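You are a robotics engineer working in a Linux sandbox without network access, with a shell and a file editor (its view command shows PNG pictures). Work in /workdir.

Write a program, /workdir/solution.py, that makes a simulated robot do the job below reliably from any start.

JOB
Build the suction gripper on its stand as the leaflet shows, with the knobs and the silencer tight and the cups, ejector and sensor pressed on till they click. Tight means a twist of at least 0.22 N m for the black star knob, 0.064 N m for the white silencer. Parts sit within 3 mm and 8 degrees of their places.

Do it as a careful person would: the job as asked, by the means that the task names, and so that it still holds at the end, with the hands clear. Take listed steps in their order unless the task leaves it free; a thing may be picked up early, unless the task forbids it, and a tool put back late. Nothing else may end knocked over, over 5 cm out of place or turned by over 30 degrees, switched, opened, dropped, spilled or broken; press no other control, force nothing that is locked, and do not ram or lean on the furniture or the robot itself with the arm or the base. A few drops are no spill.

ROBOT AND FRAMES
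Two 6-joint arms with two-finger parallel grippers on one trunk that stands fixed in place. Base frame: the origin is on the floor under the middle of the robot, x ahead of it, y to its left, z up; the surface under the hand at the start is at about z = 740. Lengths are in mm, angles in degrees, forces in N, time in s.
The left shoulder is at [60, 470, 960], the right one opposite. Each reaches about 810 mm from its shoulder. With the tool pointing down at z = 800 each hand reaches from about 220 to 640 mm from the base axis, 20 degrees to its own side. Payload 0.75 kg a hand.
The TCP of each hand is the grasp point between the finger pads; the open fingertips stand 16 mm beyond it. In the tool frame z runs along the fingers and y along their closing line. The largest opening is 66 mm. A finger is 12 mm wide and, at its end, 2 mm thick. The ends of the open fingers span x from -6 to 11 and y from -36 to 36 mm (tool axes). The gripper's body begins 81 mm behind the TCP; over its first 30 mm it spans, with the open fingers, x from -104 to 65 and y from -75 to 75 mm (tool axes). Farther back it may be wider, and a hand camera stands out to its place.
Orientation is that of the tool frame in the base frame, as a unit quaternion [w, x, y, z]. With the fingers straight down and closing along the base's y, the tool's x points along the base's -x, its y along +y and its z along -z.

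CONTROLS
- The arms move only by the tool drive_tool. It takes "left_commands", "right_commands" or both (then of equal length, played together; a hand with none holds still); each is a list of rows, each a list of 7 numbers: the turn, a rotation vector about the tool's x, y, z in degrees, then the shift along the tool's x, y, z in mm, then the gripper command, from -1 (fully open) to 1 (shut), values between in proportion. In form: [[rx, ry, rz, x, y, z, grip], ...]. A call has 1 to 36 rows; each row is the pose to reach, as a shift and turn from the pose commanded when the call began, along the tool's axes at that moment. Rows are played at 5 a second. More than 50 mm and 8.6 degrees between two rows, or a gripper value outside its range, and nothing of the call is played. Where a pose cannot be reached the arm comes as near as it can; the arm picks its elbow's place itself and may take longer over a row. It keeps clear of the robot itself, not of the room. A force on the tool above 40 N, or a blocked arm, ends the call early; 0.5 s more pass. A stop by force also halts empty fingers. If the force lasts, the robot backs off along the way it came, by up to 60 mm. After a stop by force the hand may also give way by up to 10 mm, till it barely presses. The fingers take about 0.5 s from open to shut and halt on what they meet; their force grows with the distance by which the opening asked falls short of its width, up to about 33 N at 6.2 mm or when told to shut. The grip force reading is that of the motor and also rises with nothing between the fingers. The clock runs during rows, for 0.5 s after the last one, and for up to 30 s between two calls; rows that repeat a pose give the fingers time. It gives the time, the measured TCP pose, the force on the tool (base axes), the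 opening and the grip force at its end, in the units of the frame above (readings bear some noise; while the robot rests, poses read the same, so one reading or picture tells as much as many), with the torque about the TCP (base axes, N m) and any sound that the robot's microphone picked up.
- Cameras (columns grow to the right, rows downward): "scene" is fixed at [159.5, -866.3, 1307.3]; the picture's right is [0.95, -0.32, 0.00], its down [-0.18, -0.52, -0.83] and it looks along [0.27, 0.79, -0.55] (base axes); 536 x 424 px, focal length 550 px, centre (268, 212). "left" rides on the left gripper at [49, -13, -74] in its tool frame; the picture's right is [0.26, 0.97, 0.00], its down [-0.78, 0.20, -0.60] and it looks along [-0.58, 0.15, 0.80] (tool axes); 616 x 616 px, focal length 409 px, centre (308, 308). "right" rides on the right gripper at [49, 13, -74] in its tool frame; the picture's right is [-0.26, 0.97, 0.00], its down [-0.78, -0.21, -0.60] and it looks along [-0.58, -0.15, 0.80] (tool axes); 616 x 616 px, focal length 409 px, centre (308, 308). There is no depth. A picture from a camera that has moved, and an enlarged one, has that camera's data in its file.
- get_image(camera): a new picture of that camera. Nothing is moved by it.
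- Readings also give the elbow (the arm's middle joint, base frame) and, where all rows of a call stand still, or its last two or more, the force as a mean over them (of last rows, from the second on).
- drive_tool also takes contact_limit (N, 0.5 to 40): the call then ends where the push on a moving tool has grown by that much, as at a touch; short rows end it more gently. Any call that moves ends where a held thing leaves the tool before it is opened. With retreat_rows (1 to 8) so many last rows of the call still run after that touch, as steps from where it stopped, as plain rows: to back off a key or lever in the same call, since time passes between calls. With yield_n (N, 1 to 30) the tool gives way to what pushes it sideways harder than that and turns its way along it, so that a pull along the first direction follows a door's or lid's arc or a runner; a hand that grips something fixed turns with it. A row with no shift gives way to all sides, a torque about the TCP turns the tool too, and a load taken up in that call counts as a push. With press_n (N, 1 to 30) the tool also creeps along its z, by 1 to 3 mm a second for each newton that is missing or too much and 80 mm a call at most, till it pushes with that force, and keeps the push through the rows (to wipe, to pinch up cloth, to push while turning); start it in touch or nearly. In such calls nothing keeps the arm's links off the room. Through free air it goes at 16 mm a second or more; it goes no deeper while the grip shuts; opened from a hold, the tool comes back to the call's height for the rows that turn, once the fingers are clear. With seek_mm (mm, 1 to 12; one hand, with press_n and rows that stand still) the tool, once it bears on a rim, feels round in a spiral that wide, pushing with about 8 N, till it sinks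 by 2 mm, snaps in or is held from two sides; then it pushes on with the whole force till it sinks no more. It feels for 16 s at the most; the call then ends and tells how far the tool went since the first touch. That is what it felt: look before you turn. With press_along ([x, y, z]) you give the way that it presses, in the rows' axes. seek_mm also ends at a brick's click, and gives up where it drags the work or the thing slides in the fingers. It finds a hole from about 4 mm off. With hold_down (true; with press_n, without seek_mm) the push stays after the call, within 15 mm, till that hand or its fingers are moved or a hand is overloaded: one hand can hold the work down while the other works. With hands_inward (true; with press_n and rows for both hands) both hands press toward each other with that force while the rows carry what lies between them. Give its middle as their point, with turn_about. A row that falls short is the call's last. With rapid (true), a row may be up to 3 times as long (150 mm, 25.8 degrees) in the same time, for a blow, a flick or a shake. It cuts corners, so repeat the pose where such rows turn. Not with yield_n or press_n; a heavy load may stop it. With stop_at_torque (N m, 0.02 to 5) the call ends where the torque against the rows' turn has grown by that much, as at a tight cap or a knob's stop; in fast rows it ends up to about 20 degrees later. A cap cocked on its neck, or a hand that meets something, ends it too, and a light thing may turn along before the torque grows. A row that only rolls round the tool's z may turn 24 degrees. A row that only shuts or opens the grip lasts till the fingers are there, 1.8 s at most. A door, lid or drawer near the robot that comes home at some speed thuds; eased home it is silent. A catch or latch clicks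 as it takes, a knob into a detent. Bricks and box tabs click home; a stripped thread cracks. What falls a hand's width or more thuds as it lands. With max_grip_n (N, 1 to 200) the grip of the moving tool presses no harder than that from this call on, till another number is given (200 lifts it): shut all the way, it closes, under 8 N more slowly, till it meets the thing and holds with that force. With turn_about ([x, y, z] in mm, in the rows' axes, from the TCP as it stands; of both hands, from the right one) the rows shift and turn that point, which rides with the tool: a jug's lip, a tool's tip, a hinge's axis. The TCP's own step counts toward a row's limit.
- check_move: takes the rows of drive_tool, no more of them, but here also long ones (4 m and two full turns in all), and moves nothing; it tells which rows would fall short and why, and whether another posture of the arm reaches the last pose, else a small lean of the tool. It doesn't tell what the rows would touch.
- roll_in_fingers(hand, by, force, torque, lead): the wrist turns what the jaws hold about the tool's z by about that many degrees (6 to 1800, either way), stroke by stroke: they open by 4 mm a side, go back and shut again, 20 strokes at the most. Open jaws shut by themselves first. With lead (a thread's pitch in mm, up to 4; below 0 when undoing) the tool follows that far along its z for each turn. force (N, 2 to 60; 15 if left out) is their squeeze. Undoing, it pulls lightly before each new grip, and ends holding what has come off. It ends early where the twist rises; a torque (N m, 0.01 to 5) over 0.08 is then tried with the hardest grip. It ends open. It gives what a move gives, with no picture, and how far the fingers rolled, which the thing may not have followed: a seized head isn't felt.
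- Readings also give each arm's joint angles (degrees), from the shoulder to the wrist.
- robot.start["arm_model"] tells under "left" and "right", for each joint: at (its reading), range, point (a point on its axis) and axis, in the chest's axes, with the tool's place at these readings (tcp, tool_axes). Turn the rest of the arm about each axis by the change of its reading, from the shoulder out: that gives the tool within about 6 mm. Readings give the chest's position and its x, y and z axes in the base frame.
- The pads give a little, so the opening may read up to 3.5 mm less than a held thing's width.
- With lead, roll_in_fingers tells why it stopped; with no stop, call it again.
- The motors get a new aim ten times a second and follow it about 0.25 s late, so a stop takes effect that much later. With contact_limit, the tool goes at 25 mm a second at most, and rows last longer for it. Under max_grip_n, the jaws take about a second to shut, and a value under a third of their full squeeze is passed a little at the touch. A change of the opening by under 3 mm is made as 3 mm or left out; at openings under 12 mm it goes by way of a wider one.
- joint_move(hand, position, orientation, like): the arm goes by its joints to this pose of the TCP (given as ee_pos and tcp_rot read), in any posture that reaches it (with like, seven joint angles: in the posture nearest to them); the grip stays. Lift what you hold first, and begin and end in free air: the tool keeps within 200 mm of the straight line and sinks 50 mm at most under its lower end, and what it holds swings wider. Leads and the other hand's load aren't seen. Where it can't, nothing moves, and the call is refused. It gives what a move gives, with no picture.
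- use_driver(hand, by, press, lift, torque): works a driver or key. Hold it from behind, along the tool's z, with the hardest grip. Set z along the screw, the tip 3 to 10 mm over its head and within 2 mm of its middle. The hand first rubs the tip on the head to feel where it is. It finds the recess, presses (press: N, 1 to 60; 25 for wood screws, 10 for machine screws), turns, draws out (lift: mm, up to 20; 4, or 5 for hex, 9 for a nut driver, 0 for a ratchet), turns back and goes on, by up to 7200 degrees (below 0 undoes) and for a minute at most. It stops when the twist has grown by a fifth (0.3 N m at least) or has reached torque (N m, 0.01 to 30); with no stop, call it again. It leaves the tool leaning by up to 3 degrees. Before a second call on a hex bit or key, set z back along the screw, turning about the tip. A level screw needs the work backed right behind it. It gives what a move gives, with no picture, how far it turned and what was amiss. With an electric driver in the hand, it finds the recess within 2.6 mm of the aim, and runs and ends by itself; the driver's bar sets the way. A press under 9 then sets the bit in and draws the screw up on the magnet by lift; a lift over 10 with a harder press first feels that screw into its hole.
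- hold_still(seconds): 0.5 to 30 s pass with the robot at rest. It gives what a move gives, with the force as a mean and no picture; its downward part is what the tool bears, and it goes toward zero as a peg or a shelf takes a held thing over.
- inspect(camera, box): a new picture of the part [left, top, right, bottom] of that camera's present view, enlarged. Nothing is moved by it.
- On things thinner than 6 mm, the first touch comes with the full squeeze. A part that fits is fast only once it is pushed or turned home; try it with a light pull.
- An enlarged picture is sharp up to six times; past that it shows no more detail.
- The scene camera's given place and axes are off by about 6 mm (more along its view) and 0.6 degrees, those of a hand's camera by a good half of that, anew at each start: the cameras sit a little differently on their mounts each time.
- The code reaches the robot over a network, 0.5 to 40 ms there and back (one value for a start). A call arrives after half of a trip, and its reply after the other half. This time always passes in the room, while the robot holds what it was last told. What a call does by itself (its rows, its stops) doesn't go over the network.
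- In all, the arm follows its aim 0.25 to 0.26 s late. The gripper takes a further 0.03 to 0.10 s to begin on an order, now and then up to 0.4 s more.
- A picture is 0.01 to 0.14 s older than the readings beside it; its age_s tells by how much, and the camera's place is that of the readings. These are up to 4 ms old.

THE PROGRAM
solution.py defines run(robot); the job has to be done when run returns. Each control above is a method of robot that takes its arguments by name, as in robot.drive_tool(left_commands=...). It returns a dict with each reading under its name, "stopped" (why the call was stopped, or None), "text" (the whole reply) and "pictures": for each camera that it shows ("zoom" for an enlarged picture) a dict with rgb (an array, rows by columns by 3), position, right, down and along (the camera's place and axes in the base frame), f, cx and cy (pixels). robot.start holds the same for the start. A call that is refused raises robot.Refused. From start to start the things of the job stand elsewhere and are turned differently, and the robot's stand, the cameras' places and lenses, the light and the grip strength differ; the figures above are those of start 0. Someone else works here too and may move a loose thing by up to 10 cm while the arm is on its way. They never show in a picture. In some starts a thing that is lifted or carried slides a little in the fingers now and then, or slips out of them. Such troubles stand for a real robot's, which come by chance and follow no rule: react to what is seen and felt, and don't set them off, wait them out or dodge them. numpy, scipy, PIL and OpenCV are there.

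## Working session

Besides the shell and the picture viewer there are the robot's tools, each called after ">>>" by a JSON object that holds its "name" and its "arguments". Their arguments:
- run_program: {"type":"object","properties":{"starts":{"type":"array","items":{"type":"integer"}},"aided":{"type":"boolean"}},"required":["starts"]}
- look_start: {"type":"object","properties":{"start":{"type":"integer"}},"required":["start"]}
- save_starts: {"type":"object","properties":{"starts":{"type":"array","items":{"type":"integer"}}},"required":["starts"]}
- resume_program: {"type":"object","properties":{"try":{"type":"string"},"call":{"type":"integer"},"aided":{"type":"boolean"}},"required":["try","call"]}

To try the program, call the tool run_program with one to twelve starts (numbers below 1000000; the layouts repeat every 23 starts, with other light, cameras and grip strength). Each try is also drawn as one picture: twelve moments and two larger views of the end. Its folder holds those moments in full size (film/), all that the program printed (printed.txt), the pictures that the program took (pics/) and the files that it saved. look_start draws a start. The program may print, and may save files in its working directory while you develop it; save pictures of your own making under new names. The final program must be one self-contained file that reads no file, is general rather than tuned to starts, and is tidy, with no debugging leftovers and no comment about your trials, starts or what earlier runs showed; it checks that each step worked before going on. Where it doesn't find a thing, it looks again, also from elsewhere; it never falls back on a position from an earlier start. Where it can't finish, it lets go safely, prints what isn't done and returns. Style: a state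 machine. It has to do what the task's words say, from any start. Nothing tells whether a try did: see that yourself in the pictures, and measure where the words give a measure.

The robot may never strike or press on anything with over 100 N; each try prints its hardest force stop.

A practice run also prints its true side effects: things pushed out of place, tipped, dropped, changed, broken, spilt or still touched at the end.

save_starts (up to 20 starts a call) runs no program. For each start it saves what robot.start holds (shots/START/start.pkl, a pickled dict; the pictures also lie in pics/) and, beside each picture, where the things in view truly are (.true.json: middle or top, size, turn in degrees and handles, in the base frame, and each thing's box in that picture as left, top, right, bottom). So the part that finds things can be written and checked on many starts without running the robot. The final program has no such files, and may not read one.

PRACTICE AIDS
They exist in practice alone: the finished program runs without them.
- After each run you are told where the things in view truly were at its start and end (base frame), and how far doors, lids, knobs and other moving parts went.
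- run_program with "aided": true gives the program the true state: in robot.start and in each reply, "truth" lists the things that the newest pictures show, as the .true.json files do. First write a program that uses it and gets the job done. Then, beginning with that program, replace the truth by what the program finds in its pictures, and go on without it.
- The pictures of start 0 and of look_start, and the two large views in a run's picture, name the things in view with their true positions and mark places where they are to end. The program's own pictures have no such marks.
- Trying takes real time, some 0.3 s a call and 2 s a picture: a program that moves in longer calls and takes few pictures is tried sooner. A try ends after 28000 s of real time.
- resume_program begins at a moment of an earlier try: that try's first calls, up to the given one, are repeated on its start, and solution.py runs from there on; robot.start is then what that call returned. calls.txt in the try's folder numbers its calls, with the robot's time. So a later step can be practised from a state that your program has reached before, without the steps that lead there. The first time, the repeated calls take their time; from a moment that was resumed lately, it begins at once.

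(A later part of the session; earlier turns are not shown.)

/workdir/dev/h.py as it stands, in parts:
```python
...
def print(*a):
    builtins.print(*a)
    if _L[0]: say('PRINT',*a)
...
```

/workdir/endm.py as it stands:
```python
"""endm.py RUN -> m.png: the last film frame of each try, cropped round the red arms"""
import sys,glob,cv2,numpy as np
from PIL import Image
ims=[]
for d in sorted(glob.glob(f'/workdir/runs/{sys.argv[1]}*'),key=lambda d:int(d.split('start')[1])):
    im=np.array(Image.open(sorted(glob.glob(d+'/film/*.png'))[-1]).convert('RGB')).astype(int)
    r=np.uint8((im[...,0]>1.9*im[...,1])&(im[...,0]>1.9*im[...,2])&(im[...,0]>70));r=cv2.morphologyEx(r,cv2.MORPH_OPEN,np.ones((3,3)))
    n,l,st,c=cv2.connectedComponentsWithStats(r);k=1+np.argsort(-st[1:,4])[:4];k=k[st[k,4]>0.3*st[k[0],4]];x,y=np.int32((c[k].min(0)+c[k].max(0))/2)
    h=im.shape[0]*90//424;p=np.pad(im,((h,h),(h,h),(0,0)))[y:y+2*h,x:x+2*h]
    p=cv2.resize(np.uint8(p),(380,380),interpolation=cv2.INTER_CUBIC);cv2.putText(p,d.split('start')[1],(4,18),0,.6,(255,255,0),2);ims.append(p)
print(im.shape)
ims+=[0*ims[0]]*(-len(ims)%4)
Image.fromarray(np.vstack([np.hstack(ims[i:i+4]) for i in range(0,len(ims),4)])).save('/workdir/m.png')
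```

View /workdir/m.png

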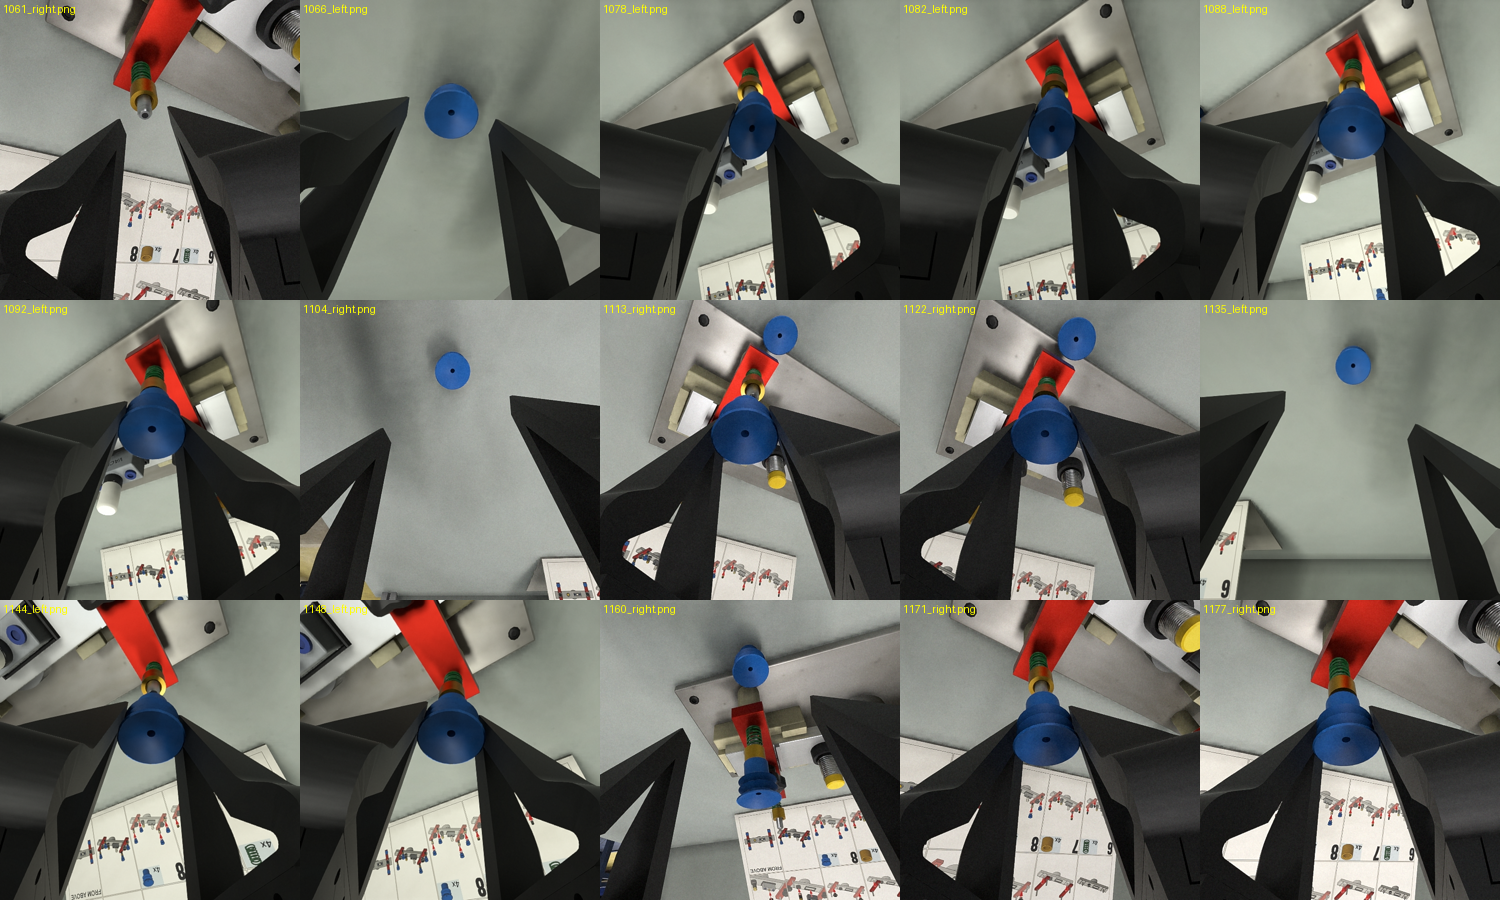

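>>> {"name": "run_program", "arguments": {"starts": [126,127,128,129,130,131,132,133,134,135,136,137]}}

```text
start 126: the program ran to its end; ended at 1776 s after 896 calls; force stops 0; side effects: none; picture: runs/071_start126/film.png
truly, at the start (base frame, mm): green spring middle [496.0, 4.0, 751.0], turned -93.0 degrees; red cross arm middle [393.0, 444.0, 769.0], turned 160.0 degrees; red cross arm middle [410.0, -142.0, 769.0], turned 95.0 degrees; green spring middle [469.0, 328.0, 751.0], turned 158.0 degrees; green spring middle [502.0, 148.0, 751.0], turned 3.0 degrees; brass collar middle [538.0, 311.0, 746.0], turned 92.0 degrees; brass collar middle [678.0, 285.0, 746.0], turned 52.0 degrees; brass collar middle [244.0, 25.0, 746.0], turned -87.0 degrees; green spring middle [403.0, -337.0, 751.0], turned 142.0 degrees; brass collar middle [455.0, -208.0, 746.0], turned -84.0 degrees; blue suction cup middle [526.0, 588.0, 754.0], turned 100.0 degrees; blue suction cup middle [285.0, 379.0, 754.0], turned 14.0 degrees; black star knob middle [487.0, 222.0, 753.0], turned -138.0 degrees; blue suction cup middle [261.0, -180.0, 754.0], turned 74.0 degrees; blue suction cup middle [458.0, -277.0, 754.0], turned -57.0 degrees; grey vacuum ejector middle [522.0, 439.0, 751.0], turned -16.0 degrees
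truly, at the end (base frame, mm): green spring middle [415.0, 21.0, 813.0], turned -169.0 degrees; red cross arm middle [350.0, 240.0, 819.0], turned 90.0 degrees; red cross arm middle [350.0, 21.0, 819.0], turned 89.0 degrees; green spring middle [284.0, 241.0, 813.0], turned -13.0 degrees; brass collar middle [416.0, 241.0, 830.0], turned 71.0 degrees; brass collar middle [416.0, 20.0, 830.0], turned -7.0 degrees; brass collar middle [284.0, 241.0, 830.0], turned -131.0 degrees; green spring middle [283.0, 21.0, 813.0], turned -175.0 degrees; brass collar middle [284.0, 21.0, 830.0], turned -55.0 degrees; blue suction cup middle [416.0, 240.0, 851.0], turned 41.0 degrees; blue suction cup middle [284.0, 241.0, 851.0], turned -18.0 degrees; black star knob middle [350.0, 241.0, 815.0], turned -145.0 degrees; blue suction cup middle [284.0, 22.0, 851.0], turned 70.0 degrees; blue suction cup middle [416.0, 21.0, 851.0], turned -14.0 degrees; grey vacuum ejector middle [350.0, 159.0, 808.0], turned 90.0 degrees; black star knob middle [349.0, 21.0, 815.0], turned -72.0 degrees
The suction gripper is built.

start 127: the program ran to its end; ended at 1793 s after 904 calls; force stops 0; side effects: none; picture: runs/071_start127/film.png
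truly, at the start (base frame, mm): green spring middle [621.0, 281.0, 751.0], turned 62.0 degrees; red cross arm middle [427.0, 269.0, 769.0], turned 132.0 degrees; red cross arm middle [308.0, -284.0, 769.0], turned -106.0 degrees; green spring middle [547.0, 431.0, 751.0], turned -83.0 degrees; green spring middle [502.0, -289.0, 751.0], turned 174.0 degrees; brass collar middle [577.0, 131.0, 746.0], turned -104.0 degrees; brass collar middle [511.0, 150.0, 746.0], turned 87.0 degrees; brass collar middle [608.0, -222.0, 746.0], turned 98.0 degrees; green spring middle [551.0, -108.0, 751.0], turned -159.0 degrees; brass collar middle [561.0, -64.0, 746.0], turned 167.0 degrees; blue suction cup middle [294.0, 389.0, 754.0], turned -98.0 degrees; blue suction cup middle [574.0, 351.0, 754.0], turned -40.0 degrees; black star knob middle [567.0, 186.0, 753.0], turned 124.0 degrees; blue suction cup middle [466.0, -414.0, 754.0], turned -22.0 degrees; blue suction cup middle [548.0, -315.0, 754.0], turned -156.0 degrees; grey vacuum ejector middle [253.0, 226.0, 751.0], turned -10.0 degrees
truly, at the end (base frame, mm): green spring middle [465.0, 90.0, 813.0], turned 1.0 degrees; red cross arm middle [400.0, 90.0, 819.0], turned 90.0 degrees; red cross arm middle [400.0, -129.0, 819.0], turned -90.0 degrees; brass collar middle [466.0, 90.0, 830.0], turned -122.0 degrees; blue suction cup middle [334.0, 90.0, 851.0], turned -141.0 degrees; blue suction cup middle [466.0, 91.0, 851.0], turned -70.0 degrees; black star knob middle [399.0, 91.0, 815.0], turned 81.0 degrees; blue suction cup middle [466.0, -129.0, 851.0], turned 8.0 degrees; blue suction cup middle [334.0, -130.0, 851.0], turned -117.0 degrees; grey vacuum ejector middle [400.0, 9.0, 808.0], turned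 90.0 degrees; black star knob middle [400.0, -129.0, 815.0], turned 174.0 degrees; white silencer middle [400.0, 9.0, 833.0], turned -74.0 degrees; part sensor middle [400.0, -65.0, 812.0], turned 4.0 degrees
right cross arm, grasp: the part does not lift
The suction gripper is built.

start 128: the program ran to its end; ended at 1741 s after 885 calls; force stops 0; side effects: none; picture: runs/071_start128/film.png
truly, at the start (base frame, mm): green spring middle [555.0, -61.0, 751.0], turned 177.0 degrees; red cross arm middle [364.0, 299.0, 769.0], turned -83.0 degrees; red cross arm middle [346.0, -301.0, 769.0], turned -83.0 degrees; green spring middle [560.0, 162.0, 751.0], turned -12.0 degrees; green spring middle [623.0, 220.0, 751.0], turned 123.0 degrees; brass collar middle [532.0, 330.0, 746.0], turned -10.0 degrees; brass collar middle [401.0, 504.0, 746.0], turned -96.0 degrees; brass collar middle [653.0, -225.0, 746.0], turned 31.0 degrees; green spring middle [546.0, -105.0, 751.0], turned -16.0 degrees; brass collar middle [580.0, -195.0, 746.0], turned 64.0 degrees; blue suction cup middle [607.0, 355.0, 754.0], turned 32.0 degrees; blue suction cup middle [713.0, 347.0, 754.0], turned -66.0 degrees; black star knob middle [539.0, 68.0, 753.0], turned -69.0 degrees; blue suction cup middle [265.0, -169.0, 754.0], turned -162.0 degrees; blue suction cup middle [510.0, -249.0, 754.0], turned 146.0 degrees; grey vacuum ejector middle [465.0, 384.0, 751.0], turned 143.0 degrees
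truly, at the end (base frame, mm): red cross arm middle [400.0, 190.0, 819.0], turned -90.0 degrees; red cross arm middle [398.0, -29.0, 819.0], turned -90.0 degrees; green spring middle [333.0, 190.0, 813.0], turned 94.0 degrees; brass collar middle [334.0, 191.0, 830.0], turned -37.0 degrees; brass collar middle [464.0, -28.0, 830.0], turned 47.0 degrees; blue suction cup middle [466.0, 190.0, 851.0], turned 3.0 degrees; blue suction cup middle [334.0, 191.0, 851.0], turned -125.0 degrees; black star knob middle [400.0, 191.0, 815.0], turned -86.0 degrees; blue suction cup middle [332.0, -30.0, 851.0], turned -161.0 degrees; blue suction cup middle [464.0, -29.0, 851.0], turned 161.0 degrees; grey vacuum ejector middle [399.0, 109.0, 808.0], turned -90.0 degrees; black star knob middle [399.0, -29.0, 815.0], turned -148.0 degrees; white silencer middle [399.0, 109.0, 833.0], turned -24.0 degrees; part sensor middle [399.0, 35.0, 812.0], turned -29.0 degrees
The suction gripper is built.

start 129: the program ran to its end; ended at 1867 s after 930 calls; force stops 0; side effects: none; picture: runs/071_start129/film.png
truly, at the start (base frame, mm): green spring middle [239.0, -9.0, 751.0], turned -171.0 degrees; red cross arm middle [431.0, 238.0, 769.0], turned -94.0 degrees; red cross arm middle [716.0, -372.0, 769.0], turned 159.0 degrees; green spring middle [296.0, 93.0, 751.0], turned -64.0 degrees; green spring middle [527.0, -89.0, 751.0], turned 57.0 degrees; brass collar middle [312.0, 321.0, 746.0], turned -9.0 degrees; brass collar middle [277.0, 278.0, 746.0], turned 32.0 degrees; brass collar middle [277.0, -118.0, 746.0], turned -62.0 degrees; green spring middle [562.0, -36.0, 751.0], turned 146.0 degrees; brass collar middle [382.0, -336.0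, 746.0], turned 157.0 degrees; blue suction cup middle [599.0, 122.0, 754.0], turned -103.0 degrees; blue suction cup middle [307.0, 415.0, 754.0], turned -27.0 degrees; black star knob middle [527.0, 28.0, 753.0], turned -173.0 degrees; blue suction cup middle [556.0, -280.0, 754.0], turned 143.0 degrees; blue suction cup middle [337.0, -257.0, 754.0], turned -90.0 degrees; grey vacuum ejector middle [492.0, 326.0, 751.0], turned 17.0 degrees
truly, at the end (base frame, mm): red cross arm middle [398.0, 90.0, 819.0], turned -90.0 degrees; red cross arm middle [400.0, -130.0, 819.0], turned -90.0 degrees; green spring middle [464.0, 89.0, 813.0], turned -126.0 degrees; green spring middle [334.0, -131.0, 813.0], turned 23.0 degrees; brass collar middle [464.0, 90.0, 830.0], turned 34.0 degrees; blue suction cup middle [464.0, 90.0, 851.0], turned -135.0 degrees; blue suction cup middle [332.0, 90.0, 851.0], turned -64.0 degrees; black star knob middle [399.0, -130.0, 815.0], turned 83.0 degrees; blue suction cup middle [334.0, -131.0, 851.0], turned 160.0 degrees; blue suction cup middle [466.0, -130.0, 851.0], turned -78.0 degrees; grey vacuum ejector middle [399.0, 8.0, 808.0], turned -90.0 degrees; black star knob middle [399.0, 90.0, 815.0], turned 66.0 degrees; white silencer middle [399.0, 8.0, 833.0], turned -90.0 degrees; part sensor middle [399.0, -66.0, 812.0], turned 11.0 degrees
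The suction gripper is built.

start 130: the program ran to its end; ended at 1826 s after 914 calls; force stops 0; side effects: none; picture: runs/071_start130/film.png
truly, at the start (base frame, mm): green spring middle [467.0, 178.0, 751.0], turned -21.0 degrees; red cross arm middle [416.0, 286.0, 769.0], turned -92.0 degrees; red cross arm middle [338.0, -379.0, 769.0], turned -106.0 degrees; green spring middle [459.0, 455.0, 751.0], turned -15.0 degrees; green spring middle [517.0, 42.0, 751.0], turned 36.0 degrees; brass collar middle [297.0, 364.0, 746.0], turned 62.0 degrees; brass collar middle [221.0, 326.0, 746.0], turned -88.0 degrees; brass collar middle [454.0, -235.0, 746.0], turned 120.0 degrees; green spring middle [257.0, -281.0, 751.0], turned -111.0 degrees; brass collar middle [324.0, -308.0, 746.0], turned 3.0 degrees; blue suction cup middle [302.0, 229.0, 754.0], turned 70.0 degrees; blue suction cup middle [230.0, 424.0, 754.0], turned 98.0 degrees; black star knob middle [499.0, -8.0, 753.0], turned -129.0 degrees; blue suction cup middle [458.0, -123.0, 754.0], turned -8.0 degrees; blue suction cup middle [585.0, -341.0, 754.0], turned 33.0 degrees; grey vacuum ejector middle [478.0, 124.0, 751.0], turned 19.0 degrees
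truly, at the end (base frame, mm): green spring middle [285.0, 140.0, 813.0], turned -81.0 degrees; red cross arm middle [351.0, 140.0, 819.0], turned -91.0 degrees; red cross arm middle [348.0, -81.0, 819.0], turned -91.0 degrees; green spring middle [417.0, 139.0, 813.0], turned -63.0 degrees; green spring middle [282.0, -80.0, 813.0], turned 19.0 degrees; brass collar middle [417.0, 139.0, 830.0], turned 48.0 degrees; brass collar middle [285.0, 141.0, 830.0], turned -127.0 degrees; brass collar middle [414.0, -82.0, 830.0], turned 150.0 degrees; green spring middle [414.0, -82.0, 813.0], turned -113.0 degrees; brass collar middle [282.0, -79.0, 830.0], turned 35.0 degrees; blue suction cup middle [417.0, 139.0, 851.0], turned 101.0 degrees; blue suction cup middle [285.0, 141.0, 851.0], turned 54.0 degrees; black star knob middle [349.0, -80.0, 815.0], turned -18.0 degrees; blue suction cup middle [282.0, -80.0, 851.0], turned 55.0 degrees; blue suction cup middle [414.0, -82.0, 851.0], turned 78.0 degrees; grey vacuum ejector middle [350.0, 58.0, 808.0], turned 89.0 degrees
right star knob, grasp: the part is not where it was
The suction gripper is built.

start 131: the program ran to its end; ended at 1825 s after 933 calls; force stops 0; side effects: none; picture: runs/071_start131/film.png
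truly, at the start (base frame, mm): green spring middle [590.0, -88.0, 751.0], turned 103.0 degrees; red cross arm middle [336.0, 206.0, 769.0], turned -69.0 degrees; red cross arm middle [651.0, -375.0, 769.0], turned -111.0 degrees; green spring middle [626.0, 162.0, 751.0], turned -162.0 degrees; green spring middle [301.0, -294.0, 751.0], turned -69.0 degrees; brass collar middle [292.0, 332.0, 746.0], turned 10.0 degrees; brass collar middle [520.0, -33.0, 746.0], turned -98.0 degrees; brass collar middle [608.0, -44.0, 746.0], turned 122.0 degrees; green spring middle [570.0, -1.0, 751.0], turned 152.0 degrees; brass collar middle [525.0, -206.0, 746.0], turned 166.0 degrees; blue suction cup middle [475.0, 243.0, 754.0], turned -162.0 degrees; blue suction cup middle [364.0, 328.0, 754.0], turned -124.0 degrees; black star knob middle [553.0, 203.0, 753.0], turned -144.0 degrees; blue suction cup middle [624.0, -207.0, 754.0], turned -59.0 degrees; blue suction cup middle [532.0, -127.0, 754.0], turned -99.0 degrees; black star knob middle [291.0, -123.0, 753.0], turned -155.0 degrees
truly, at the end (base frame, mm): green spring middle [465.0, -129.0, 813.0], turned 107.0 degrees; red cross arm middle [401.0, 90.0, 819.0], turned -91.0 degrees; red cross arm middle [399.0, -129.0, 819.0], turned -90.0 degrees; green spring middle [466.0, 89.0, 813.0], turned 169.0 degrees; green spring middle [333.0, -130.0, 813.0], turned -52.0 degrees; brass collar middle [467.0, 90.0, 830.0], turned -31.0 degrees; brass collar middle [335.0, 91.0, 830.0], turned 142.0 degrees; green spring middle [334.0, 91.0, 813.0], turned 176.0 degrees; brass collar middle [334.0, -129.0, 830.0], turned -175.0 degrees; blue suction cup middle [467.0, 89.0, 851.0], turned -146.0 degrees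; blue suction cup middle [335.0, 91.0, 851.0], turned -126.0 degrees; black star knob middle [401.0, 91.0, 815.0], turned 169.0 degrees; blue suction cup middle [465.0, -129.0, 851.0], turned -43.0 degrees; blue suction cup middle [333.0, -129.0, 851.0], turned 145.0 degrees; grey vacuum ejector middle [400.0, 9.0, 808.0], turned -90.0 degrees; black star knob middle [399.0, -129.0, 815.0], turned -116.0 degrees
second left cup, grasp: the part is not where it was
The suction gripper is built.

start 132: the program ran to its end; ended at 2127 s after 1085 calls; force stops 0; side effects: none; picture: runs/071_start132/film.png
truly, at the start (base frame, mm): green spring middle [587.0, -103.0, 751.0], turned 141.0 degrees; red cross arm middle [412.0, 228.0, 769.0], turned -99.0 degrees; red cross arm middle [654.0, -219.0, 769.0], turned -15.0 degrees; green spring middle [573.0, 132.0, 751.0], turned 23.0 degrees; green spring middle [501.0, -354.0, 751.0], turned 59.0 degrees; brass collar middle [629.0, 75.0, 746.0], turned -79.0 degrees; brass collar middle [413.0, 169.0, 746.0], turned -31.0 degrees; brass collar middle [312.0, -120.0, 746.0], turned 26.0 degrees; green spring middle [284.0, -437.0, 751.0], turned -102.0 degrees; brass collar middle [535.0, -377.0, 746.0], turned -94.0 degrees; blue suction cup middle [371.0, 331.0, 754.0], turned 67.0 degrees; blue suction cup middle [726.0, 295.0, 754.0], turned 139.0 degrees; black star knob middle [577.0, 242.0, 753.0], turned -104.0 degrees; blue suction cup middle [407.0, -385.0, 754.0], turned -39.0 degrees; blue suction cup middle [330.0, -403.0, 754.0], turned 49.0 degrees; grey vacuum ejector middle [567.0, 395.0, 751.0], turned -36.0 degrees
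truly, at the end (base frame, mm): green spring middle [383.0, 92.0, 813.0], turned -138.0 degrees; red cross arm middle [449.0, 91.0, 819.0], turned -90.0 degrees; red cross arm middle [450.0, -129.0, 819.0], turned 90.0 degrees; green spring middle [515.0, 90.0, 813.0], turned 65.0 degrees; green spring middle [516.0, -129.0, 813.0], turned 78.0 degrees; brass collar middle [383.0, 92.0, 830.0], turned 42.0 degrees; brass collar middle [516.0, 90.0, 830.0], turned 19.0 degrees; brass collar middle [516.0, -129.0, 830.0], turned 42.0 degrees; green spring middle [383.0, -130.0, 813.0], turned -65.0 degrees; brass collar middle [384.0, -130.0, 830.0], turned -65.0 degrees; blue suction cup middle [383.0, 91.0, 851.0], turned 36.0 degrees; blue suction cup middle [515.0, 91.0, 851.0], turned -56.0 degrees; black star knob middle [449.0, 91.0, 815.0], turned -156.0 degrees; blue suction cup middle [516.0, -129.0, 851.0], turned -7.0 degrees; blue suction cup middle [384.0, -130.0, 851.0], turned 79.0 degrees; grey vacuum ejector middle [449.0, 9.0, 808.0], turned -90.0 degrees
silencer, screw: the hand does not settle round the part
The suction gripper is built.

start 133: the program ran to its end; ended at 1711 s after 886 calls; force stops 0; side effects: none; picture: runs/071_start133/film.png
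truly, at the start (base frame, mm): red cross arm middle [372.0, 223.0, 769.0], turned -89.0 degrees; red cross arm middle [312.0, -245.0, 769.0], turned -116.0 degrees; green spring middle [579.0, 102.0, 751.0], turned 16.0 degrees; brass collar middle [487.0, 246.0, 746.0], turned 123.0 degrees; brass collar middle [341.0, 419.0, 746.0], turned -66.0 degrees; brass collar middle [532.0, -363.0, 746.0], turned 118.0 degrees; green spring middle [248.0, -475.0, 751.0], turned -143.0 degrees; brass collar middle [510.0, -126.0, 746.0], turned -81.0 degrees; blue suction cup middle [324.0, 289.0, 754.0], turned 56.0 degrees; blue suction cup middle [416.0, 300.0, 754.0], turned -131.0 degrees; black star knob middle [478.0, 305.0, 753.0], turned 31.0 degrees; blue suction cup middle [552.0, -430.0, 754.0], turned 155.0 degrees; blue suction cup middle [461.0, -382.0, 754.0], turned -130.0 degrees; grey vacuum ejector middle [527.0, 186.0, 751.0], turned 105.0 degrees; black star knob middle [526.0, -30.0, 753.0], turned -109.0 degrees; white silencer middle [518.0, -306.0, 749.0], turned -113.0 degrees
truly, at the end (base frame, mm): red cross arm middle [401.0, 90.0, 819.0], turned -90.0 degrees; red cross arm middle [401.0, -130.0, 819.0], turned -90.0 degrees; green spring middle [467.0, 90.0, 813.0], turned -17.0 degrees; brass collar middle [467.0, 91.0, 830.0], turned 126.0 degrees; blue suction cup middle [467.0, 91.0, 851.0], turned 40.0 degrees; blue suction cup middle [335.0, 90.0, 851.0], turned -162.0 degrees; black star knob middle [401.0, 90.0, 815.0], turned -10.0 degrees; blue suction cup middle [467.0, -130.0, 851.0], turned -162.0 degrees; blue suction cup middle [335.0, -130.0, 851.0], turned -102.0 degrees; grey vacuum ejector middle [401.0, 8.0,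 808.0], turned 90.0 degrees; black star knob middle [400.0, -130.0, 815.0], turned -128.0 degrees; white silencer middle [401.0, 8.0, 833.0], turned 61.0 degrees; part sensor middle [400.0, -66.0, 812.0], turned 53.0 degrees
first left collar, grasp: the part is not where it was
The suction gripper is built.

start 134: the program ran to its end; ended at 1738 s after 905 calls; force stops 0; side effects: none; picture: runs/071_start134/film.png
truly, at the start (base frame, mm): green spring middle [569.0, 349.0, 751.0], turned 44.0 degrees; red cross arm middle [256.0, 558.0, 769.0], turned -174.0 degrees; red cross arm middle [451.0, -239.0, 769.0], turned -75.0 degrees; green spring middle [577.0, 535.0, 751.0], turned 36.0 degrees; green spring middle [559.0, -70.0, 751.0], turned -43.0 degrees; brass collar middle [560.0, 311.0, 746.0], turned 86.0 degrees; brass collar middle [551.0, 385.0, 746.0], turned 17.0 degrees; green spring middle [419.0, -35.0, 751.0], turned -99.0 degrees; brass collar middle [396.0, 79.0, 746.0], turned 174.0 degrees; blue suction cup middle [339.0, 525.0, 754.0], turned 6.0 degrees; blue suction cup middle [443.0, 606.0, 754.0], turned 145.0 degrees; black star knob middle [581.0, 161.0, 753.0], turned 83.0 degrees; blue suction cup middle [556.0, 220.0, 754.0], turned -58.0 degrees; blue suction cup middle [248.0, 124.0, 754.0], turned 62.0 degrees; grey vacuum ejector middle [429.0, 497.0, 751.0], turned 158.0 degrees; black star knob middle [491.0, -121.0, 753.0], turned 157.0 degrees
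truly, at the end (base frame, mm): red cross arm middle [401.0, 390.0, 819.0], turned 89.0 degrees; red cross arm middle [398.0, 170.0, 819.0], turned 89.0 degrees; green spring middle [332.0, 172.0, 813.0], turned -17.0 degrees; brass collar middle [332.0, 171.0, 830.0], turned 78.0 degrees; blue suction cup middle [467.0, 390.0, 851.0], turned -52.0 degrees; blue suction cup middle [335.0, 391.0, 851.0], turned 114.0 degrees; black star knob middle [401.0, 390.0, 815.0], turned 72.0 degrees; blue suction cup middle [332.0, 171.0, 851.0], turned -73.0 degrees; blue suction cup middle [464.0, 169.0, 851.0], turned 108.0 degrees; grey vacuum ejector middle [400.0, 308.0, 808.0], turned -90.0 degrees; black star knob middle [399.0, 170.0, 815.0], turned 167.0 degrees; white silencer middle [400.0, 308.0, 833.0], turned -18.0 degrees; part sensor middle [400.0, 234.0, 812.0], turned -10.0 degrees; gripper beam middle [400.0, 280.0, 784.0], turned -91.0 degrees
The suction gripper is built.

start 135: the program ran to its end; ended at 2257 s after 1105 calls; force stops 0; side effects: none; picture: runs/071_start135/film.png
truly, at the start (base frame, mm): green spring middle [555.0, 60.0, 751.0], turned -40.0 degrees; red cross arm middle [445.0, 315.0, 769.0], turned -90.0 degrees; red cross arm middle [386.0, -215.0, 769.0], turned 170.0 degrees; green spring middle [488.0, -260.0, 751.0], turned 135.0 degrees; brass collar middle [549.0, 236.0, 746.0], turned 19.0 degrees; brass collar middle [622.0, 395.0, 746.0], turned -166.0 degrees; brass collar middle [574.0, -196.0, 746.0], turned 34.0 degrees; brass collar middle [497.0, -313.0, 746.0], turned -161.0 degrees; blue suction cup middle [299.0, 378.0, 754.0], turned 2.0 degrees; blue suction cup middle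 [448.0, 447.0, 754.0], turned 42.0 degrees; black star knob middle [551.0, 139.0, 753.0], turned 126.0 degrees; blue suction cup middle [430.0, -335.0, 754.0], turned 162.0 degrees; blue suction cup middle [337.0, -338.0, 754.0], turned 155.0 degrees; grey vacuum ejector middle [525.0, 407.0, 751.0], turned -45.0 degrees; black star knob middle [634.0, -280.0, 753.0], turned -154.0 degrees; white silencer middle [434.0, -386.0, 749.0], turned -89.0 degrees
truly, at the end (base frame, mm): red cross arm middle [401.0, 190.0, 819.0], turned -91.0 degrees; red cross arm middle [398.0, -30.0, 819.0], turned 89.0 degrees; brass collar middle [466.0, 190.0, 830.0], turned 158.0 degrees; green spring middle [467.0, 190.0, 813.0], turned 136.0 degrees; blue suction cup middle [467.0, 190.0, 851.0], turned -16.0 degrees; blue suction cup middle [335.0, 191.0, 851.0], turned -4.0 degrees; black star knob middle [401.0, 191.0, 815.0], turned -59.0 degrees; blue suction cup middle [464.0, -31.0, 851.0], turned -136.0 degrees; blue suction cup middle [332.0, -29.0, 851.0], turned -176.0 degrees; grey vacuum ejector middle [400.0, 109.0, 808.0], turned -90.0 degrees; black star knob middle [399.0, -29.0, 815.0], turned -133.0 degrees; white silencer middle [400.0, 109.0, 833.0], turned -46.0 degrees; part sensor middle [400.0, 35.0, 812.0], turned -94.0 degrees
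left cross arm, align: the way is blocked
left cross arm, grasp: the fingers have missed the part
left cross arm, approach: no grasp is within reach
left cross arm, approach: no grasp is within reach
left cross arm, check_spot: the part is not where it was put
left star knob, grasp: the fingers have missed the part
left star knob, grasp: the part is not where it was
The suction gripper is built.

start 136: the program ran to its end; ended at 1808 s after 916 calls; force stops 0; side effects: none; picture: runs/071_start136/film.png
truly, at the start (base frame, mm): green spring middle [513.0, -83.0, 751.0], turned -138.0 degrees; red cross arm middle [344.0, 253.0, 769.0], turned 90.0 degrees; red cross arm middle [312.0, -166.0, 769.0], turned -89.0 degrees; green spring middle [536.0, 79.0, 751.0], turned 163.0 degrees; green spring middle [220.0, -296.0, 751.0], turned 111.0 degrees; brass collar middle [485.0, 160.0, 746.0], turned 91.0 degrees; brass collar middle [493.0, -136.0, 746.0], turned 30.0 degrees; green spring middle [280.0, -229.0, 751.0], turned -159.0 degrees; brass collar middle [489.0, -221.0, 746.0], turned 92.0 degrees; blue suction cup middle [393.0, 330.0, 754.0], turned 122.0 degrees; blue suction cup middle [319.0, 376.0, 754.0], turned -35.0 degrees; black star knob middle [494.0, 327.0, 753.0], turned -133.0 degrees; blue suction cup middle [556.0, -182.0, 754.0], turned 40.0 degrees; blue suction cup middle [449.0, -204.0, 754.0], turned -177.0 degrees; grey vacuum ejector middle [485.0, -2.0, 751.0], turned 86.0 degrees; black star knob middle [361.0, -264.0, 753.0], turned -178.0 degrees
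truly, at the end (base frame, mm): green spring middle [415.0, -80.0, 813.0], turned -138.0 degrees; red cross arm middle [350.0, 140.0, 819.0], turned 90.0 degrees; red cross arm middle [349.0, -80.0, 819.0], turned 90.0 degrees; green spring middle [283.0, 141.0, 813.0], turned -52.0 degrees; brass collar middle [283.0, 140.0, 830.0], turned 50.0 degrees; brass collar middle [414.0, -80.0, 830.0], turned 15.0 degrees; green spring middle [283.0, -80.0, 813.0], turned -144.0 degrees; blue suction cup middle [416.0, 140.0, 851.0], turned 89.0 degrees; blue suction cup middle [284.0, 140.0, 851.0], turned -81.0 degrees; black star knob middle [349.0, 141.0, 815.0], turned 171.0 degrees; blue suction cup middle [415.0, -80.0, 851.0], turned 51.0 degrees; grey vacuum ejector middle [349.0, 59.0, 808.0], turned 90.0 degrees; black star knob middle [349.0, -79.0, 815.0], turned -177.0 degrees; white silencer middle [349.0, 59.0, 833.0], turned 72.0 degrees; part sensor middle [349.0, -15.0, 812.0], turned 59.0 degrees
The suction gripper is built.

start 137: the program ran to its end; ended at 1816 s after 909 calls; force stops 0; side effects: none; picture: runs/071_start137/film.png
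truly, at the start (base frame, mm): red cross arm middle [364.0, 212.0, 769.0], turned 102.0 degrees; red cross arm middle [571.0, -495.0, 769.0], turned 89.0 degrees; green spring middle [601.0, 290.0, 751.0], turned 93.0 degrees; green spring middle [271.0, 26.0, 751.0], turned 25.0 degrees; brass collar middle [545.0, -73.0, 746.0], turned 8.0 degrees; brass collar middle [502.0, 259.0, 746.0], turned 158.0 degrees; brass collar middle [378.0, -322.0, 746.0], turned -106.0 degrees; green spring middle [461.0, -306.0, 751.0], turned 151.0 degrees; brass collar middle [535.0, -307.0, 746.0], turned 38.0 degrees; blue suction cup middle [472.0, 400.0, 754.0], turned 139.0 degrees; blue suction cup middle [542.0, 153.0, 754.0], turned -133.0 degrees; black star knob middle [564.0, -194.0, 753.0], turned 110.0 degrees; blue suction cup middle [385.0, -225.0, 754.0], turned 35.0 degrees; blue suction cup middle [297.0, -167.0, 754.0], turned -109.0 degrees; grey vacuum ejector middle [469.0, 309.0, 751.0], turned -6.0 degrees; black star knob middle [572.0, 92.0, 753.0], turned -108.0 degrees
truly, at the end (base frame, mm): red cross arm middle [402.0, 91.0, 819.0], turned 90.0 degrees; red cross arm middle [401.0, -130.0, 819.0], turned 90.0 degrees; green spring middle [468.0, 91.0, 813.0], turned 81.0 degrees; green spring middle [466.0, -130.0, 813.0], turned 10.0 degrees; brass collar middle [467.0, 91.0, 830.0], turned 144.0 degrees; blue suction cup middle [468.0, 91.0, 851.0], turned -133.0 degrees; blue suction cup middle [467.0, -130.0, 851.0], turned -65.0 degrees; grey vacuum ejector middle [401.0, 9.0, 808.0], turned -90.0 degrees; black star knob middle [401.0, 91.0, 815.0], turned 7.0 degrees; white silencer middle [401.0, 9.0, 833.0], turned -33.0 degrees
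left star knob, grasp: the part is not where it was
The suction gripper is built.
```

```bash
cd /workdir && python3 endm.py 071; cmp solution.py dev/final_v4.py && cmp solution.py runs/071_start137/solution.py && echo same
```

```text
(400, 640, 3)
same
```

View /workdir/m.png

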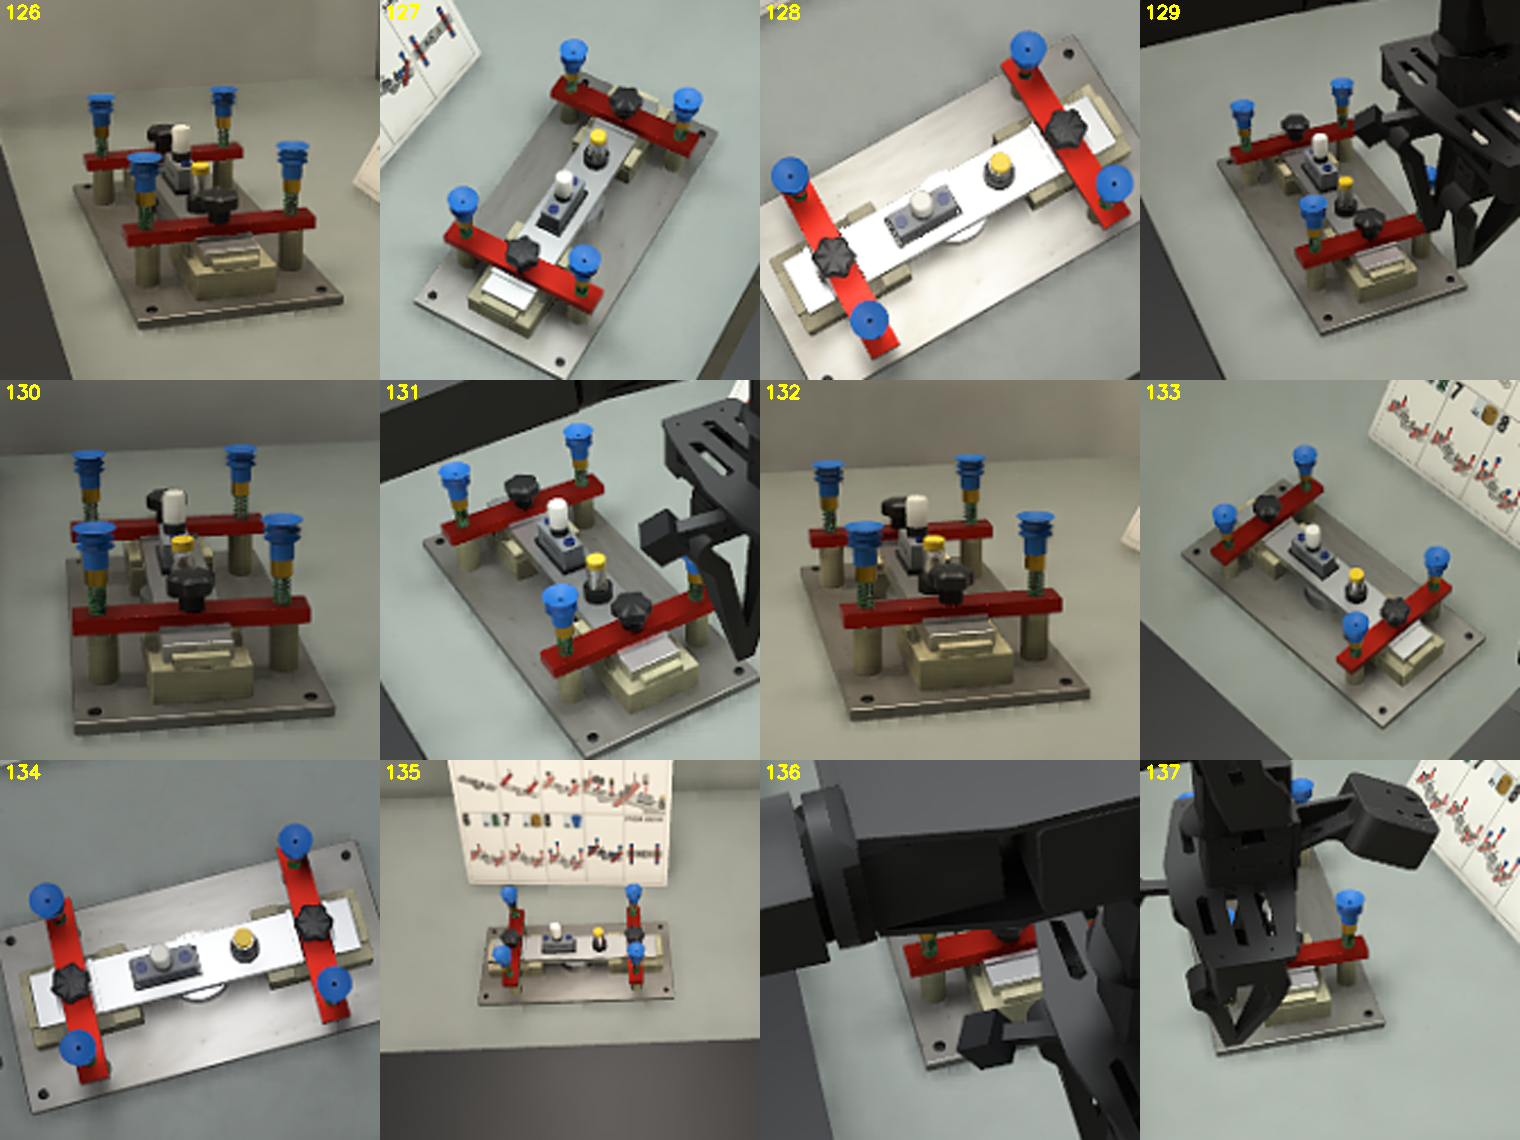

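```bash
cd /workdir && python3 - <<'EOF'
from PIL import Image,ImageDraw
import glob
def pics(s): return sorted(glob.glob(f'runs/071_start{s}/pics/*.png'),key=lambda f:int(f.split('/')[-1].split('_')[0]))
def sheet(fs,name,c=7,w=220):
    m=Image.new('RGB',(c*w,-(-len(fs)//c)*w))
    for i,f in enumerate(fs):
        p=Image.open(f).convert('RGB').resize((w,w));ImageDraw.Draw(p).text((3,3),f.split('start')[1].replace('/pics/',' '),fill='yellow');m.paste(p,(w*(i%c),w*(i//c)))
    m.save(name)
sheet(pics(136)[-27::2]+pics(137)[-27::2],'m.png')
p=pics(135);print([f.split('/')[-1][:-4] for f in p[:60]])
sheet(p[21:49],'m2.png')
EOF
```

```text
['000_scene', '000_left', '000_right', '006_left', '009_left', '012_left', '014_left', '017_left', '020_left', '023_left', '028_right', '031_right', '034_right', '036_right', '039_right', '042_right', '045_right', '048_right', '051_right', '055_left', '058_left', '060_left', '063_left', '075_left', '077_left', '081_right', '084_right', '091_right', '096_right', '099_right', '104_right', '109_left', '112_left', '123_left', '126_left', '130_left', '133_left', '137_left', '140_left', '142_left', '144_left', '147_left', '149_left', '153_right', '155_right', '157_right', '159_right', '162_right', '165_left', '169_left', '178_left', '185_left', '190_left', '192_left', '194_left', '196_left', '204_left', '208_left', '210_left', '217_left']
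```

View /workdir/m.png

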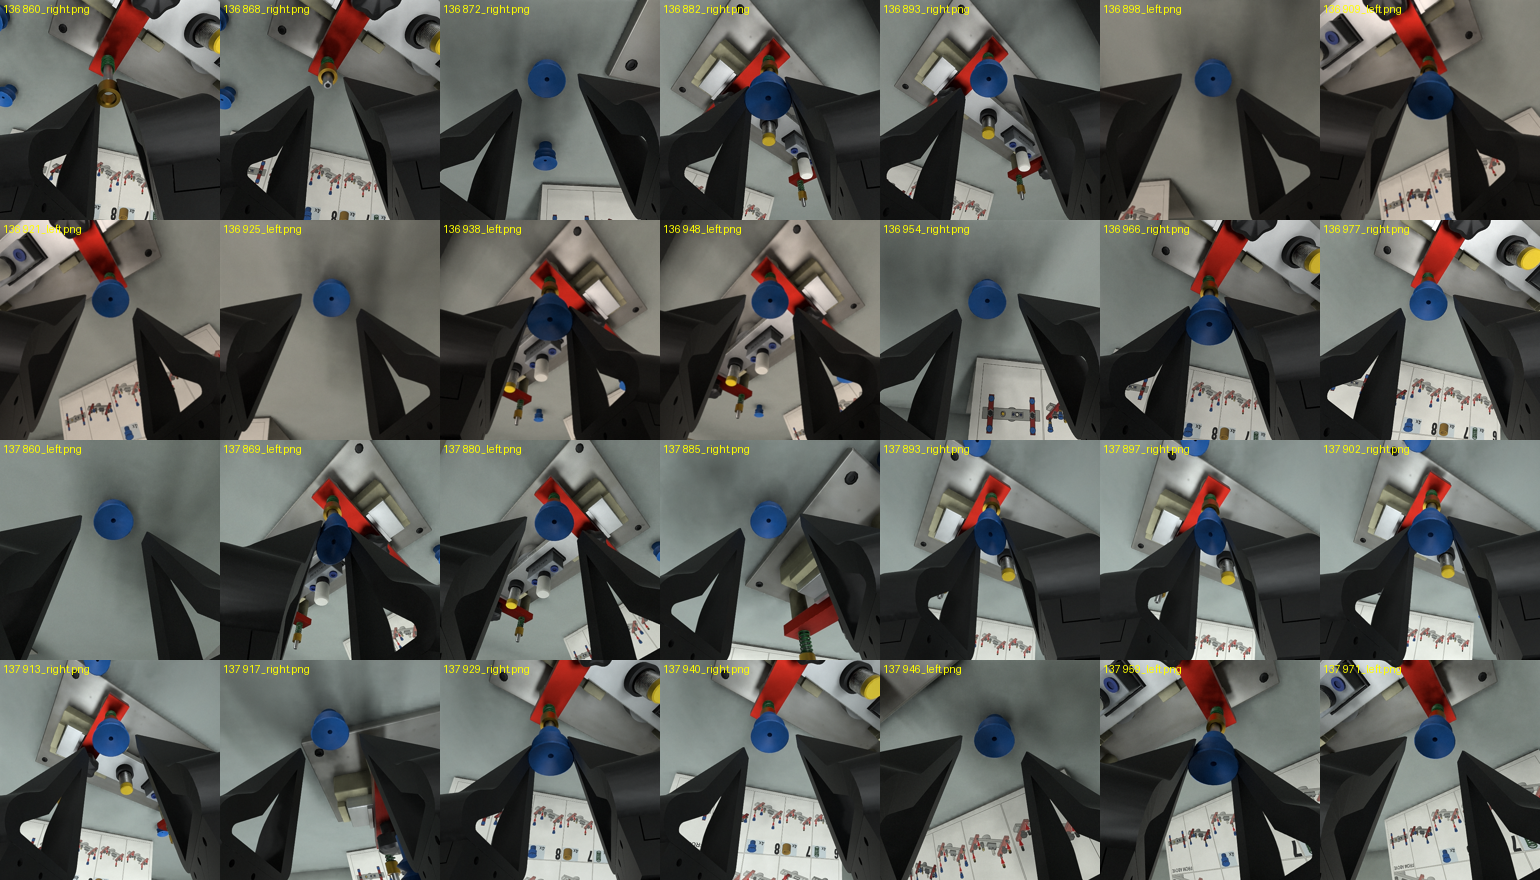

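View /workdir/m2.png

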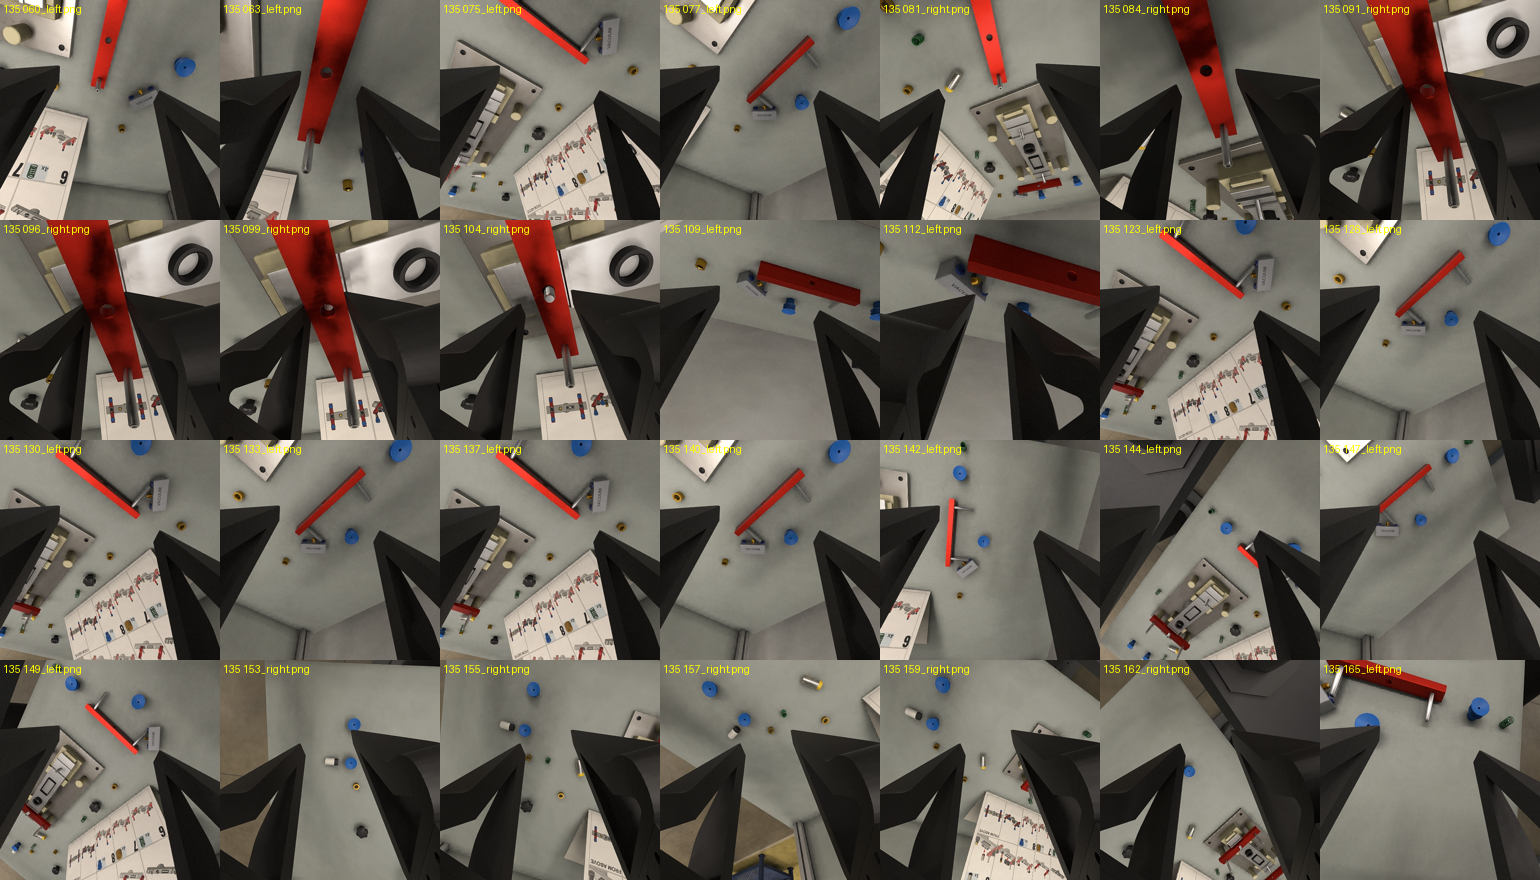

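```bash
cd /workdir && python3 - <<'EOF'
from PIL import Image,ImageDraw
import glob
def pics(r): return sorted(glob.glob(f'runs/{r}/pics/*.png'),key=lambda f:int(f.split('/')[-1].split('_')[0]))
fs=pics('070_start124')[20:38]+pics('071_start127')[20:38]
c,w=9,170
m=Image.new('RGB',(c*w,4*w))
for i,f in enumerate(fs):
    p=Image.open(f).convert('RGB').resize((w,w));ImageDraw.Draw(p).text((3,3),f.split('start')[1].replace('/pics/',' '),fill='yellow');m.paste(p,(w*(i%c),w*(i//c)))
m.save('m.png')
EOF
```

```text
(no output)
```

View /workdir/m.png

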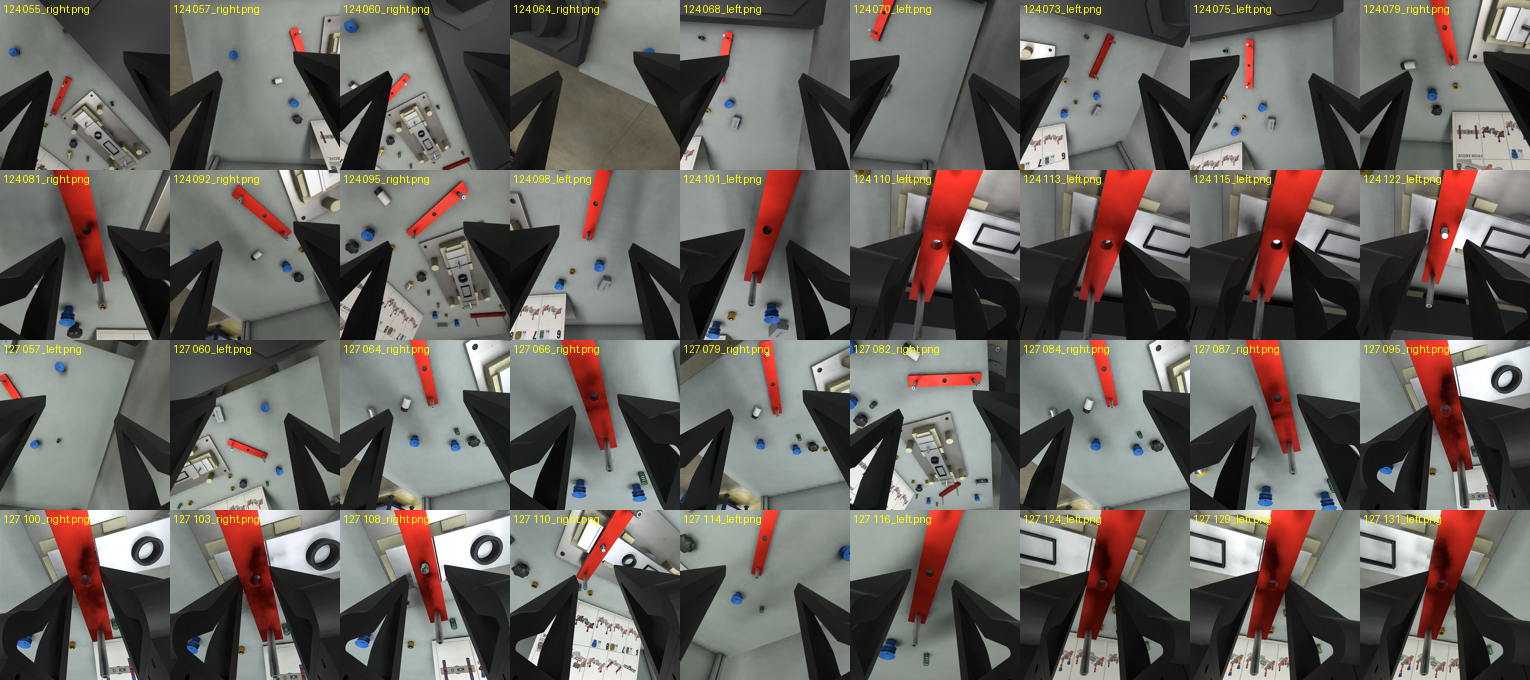

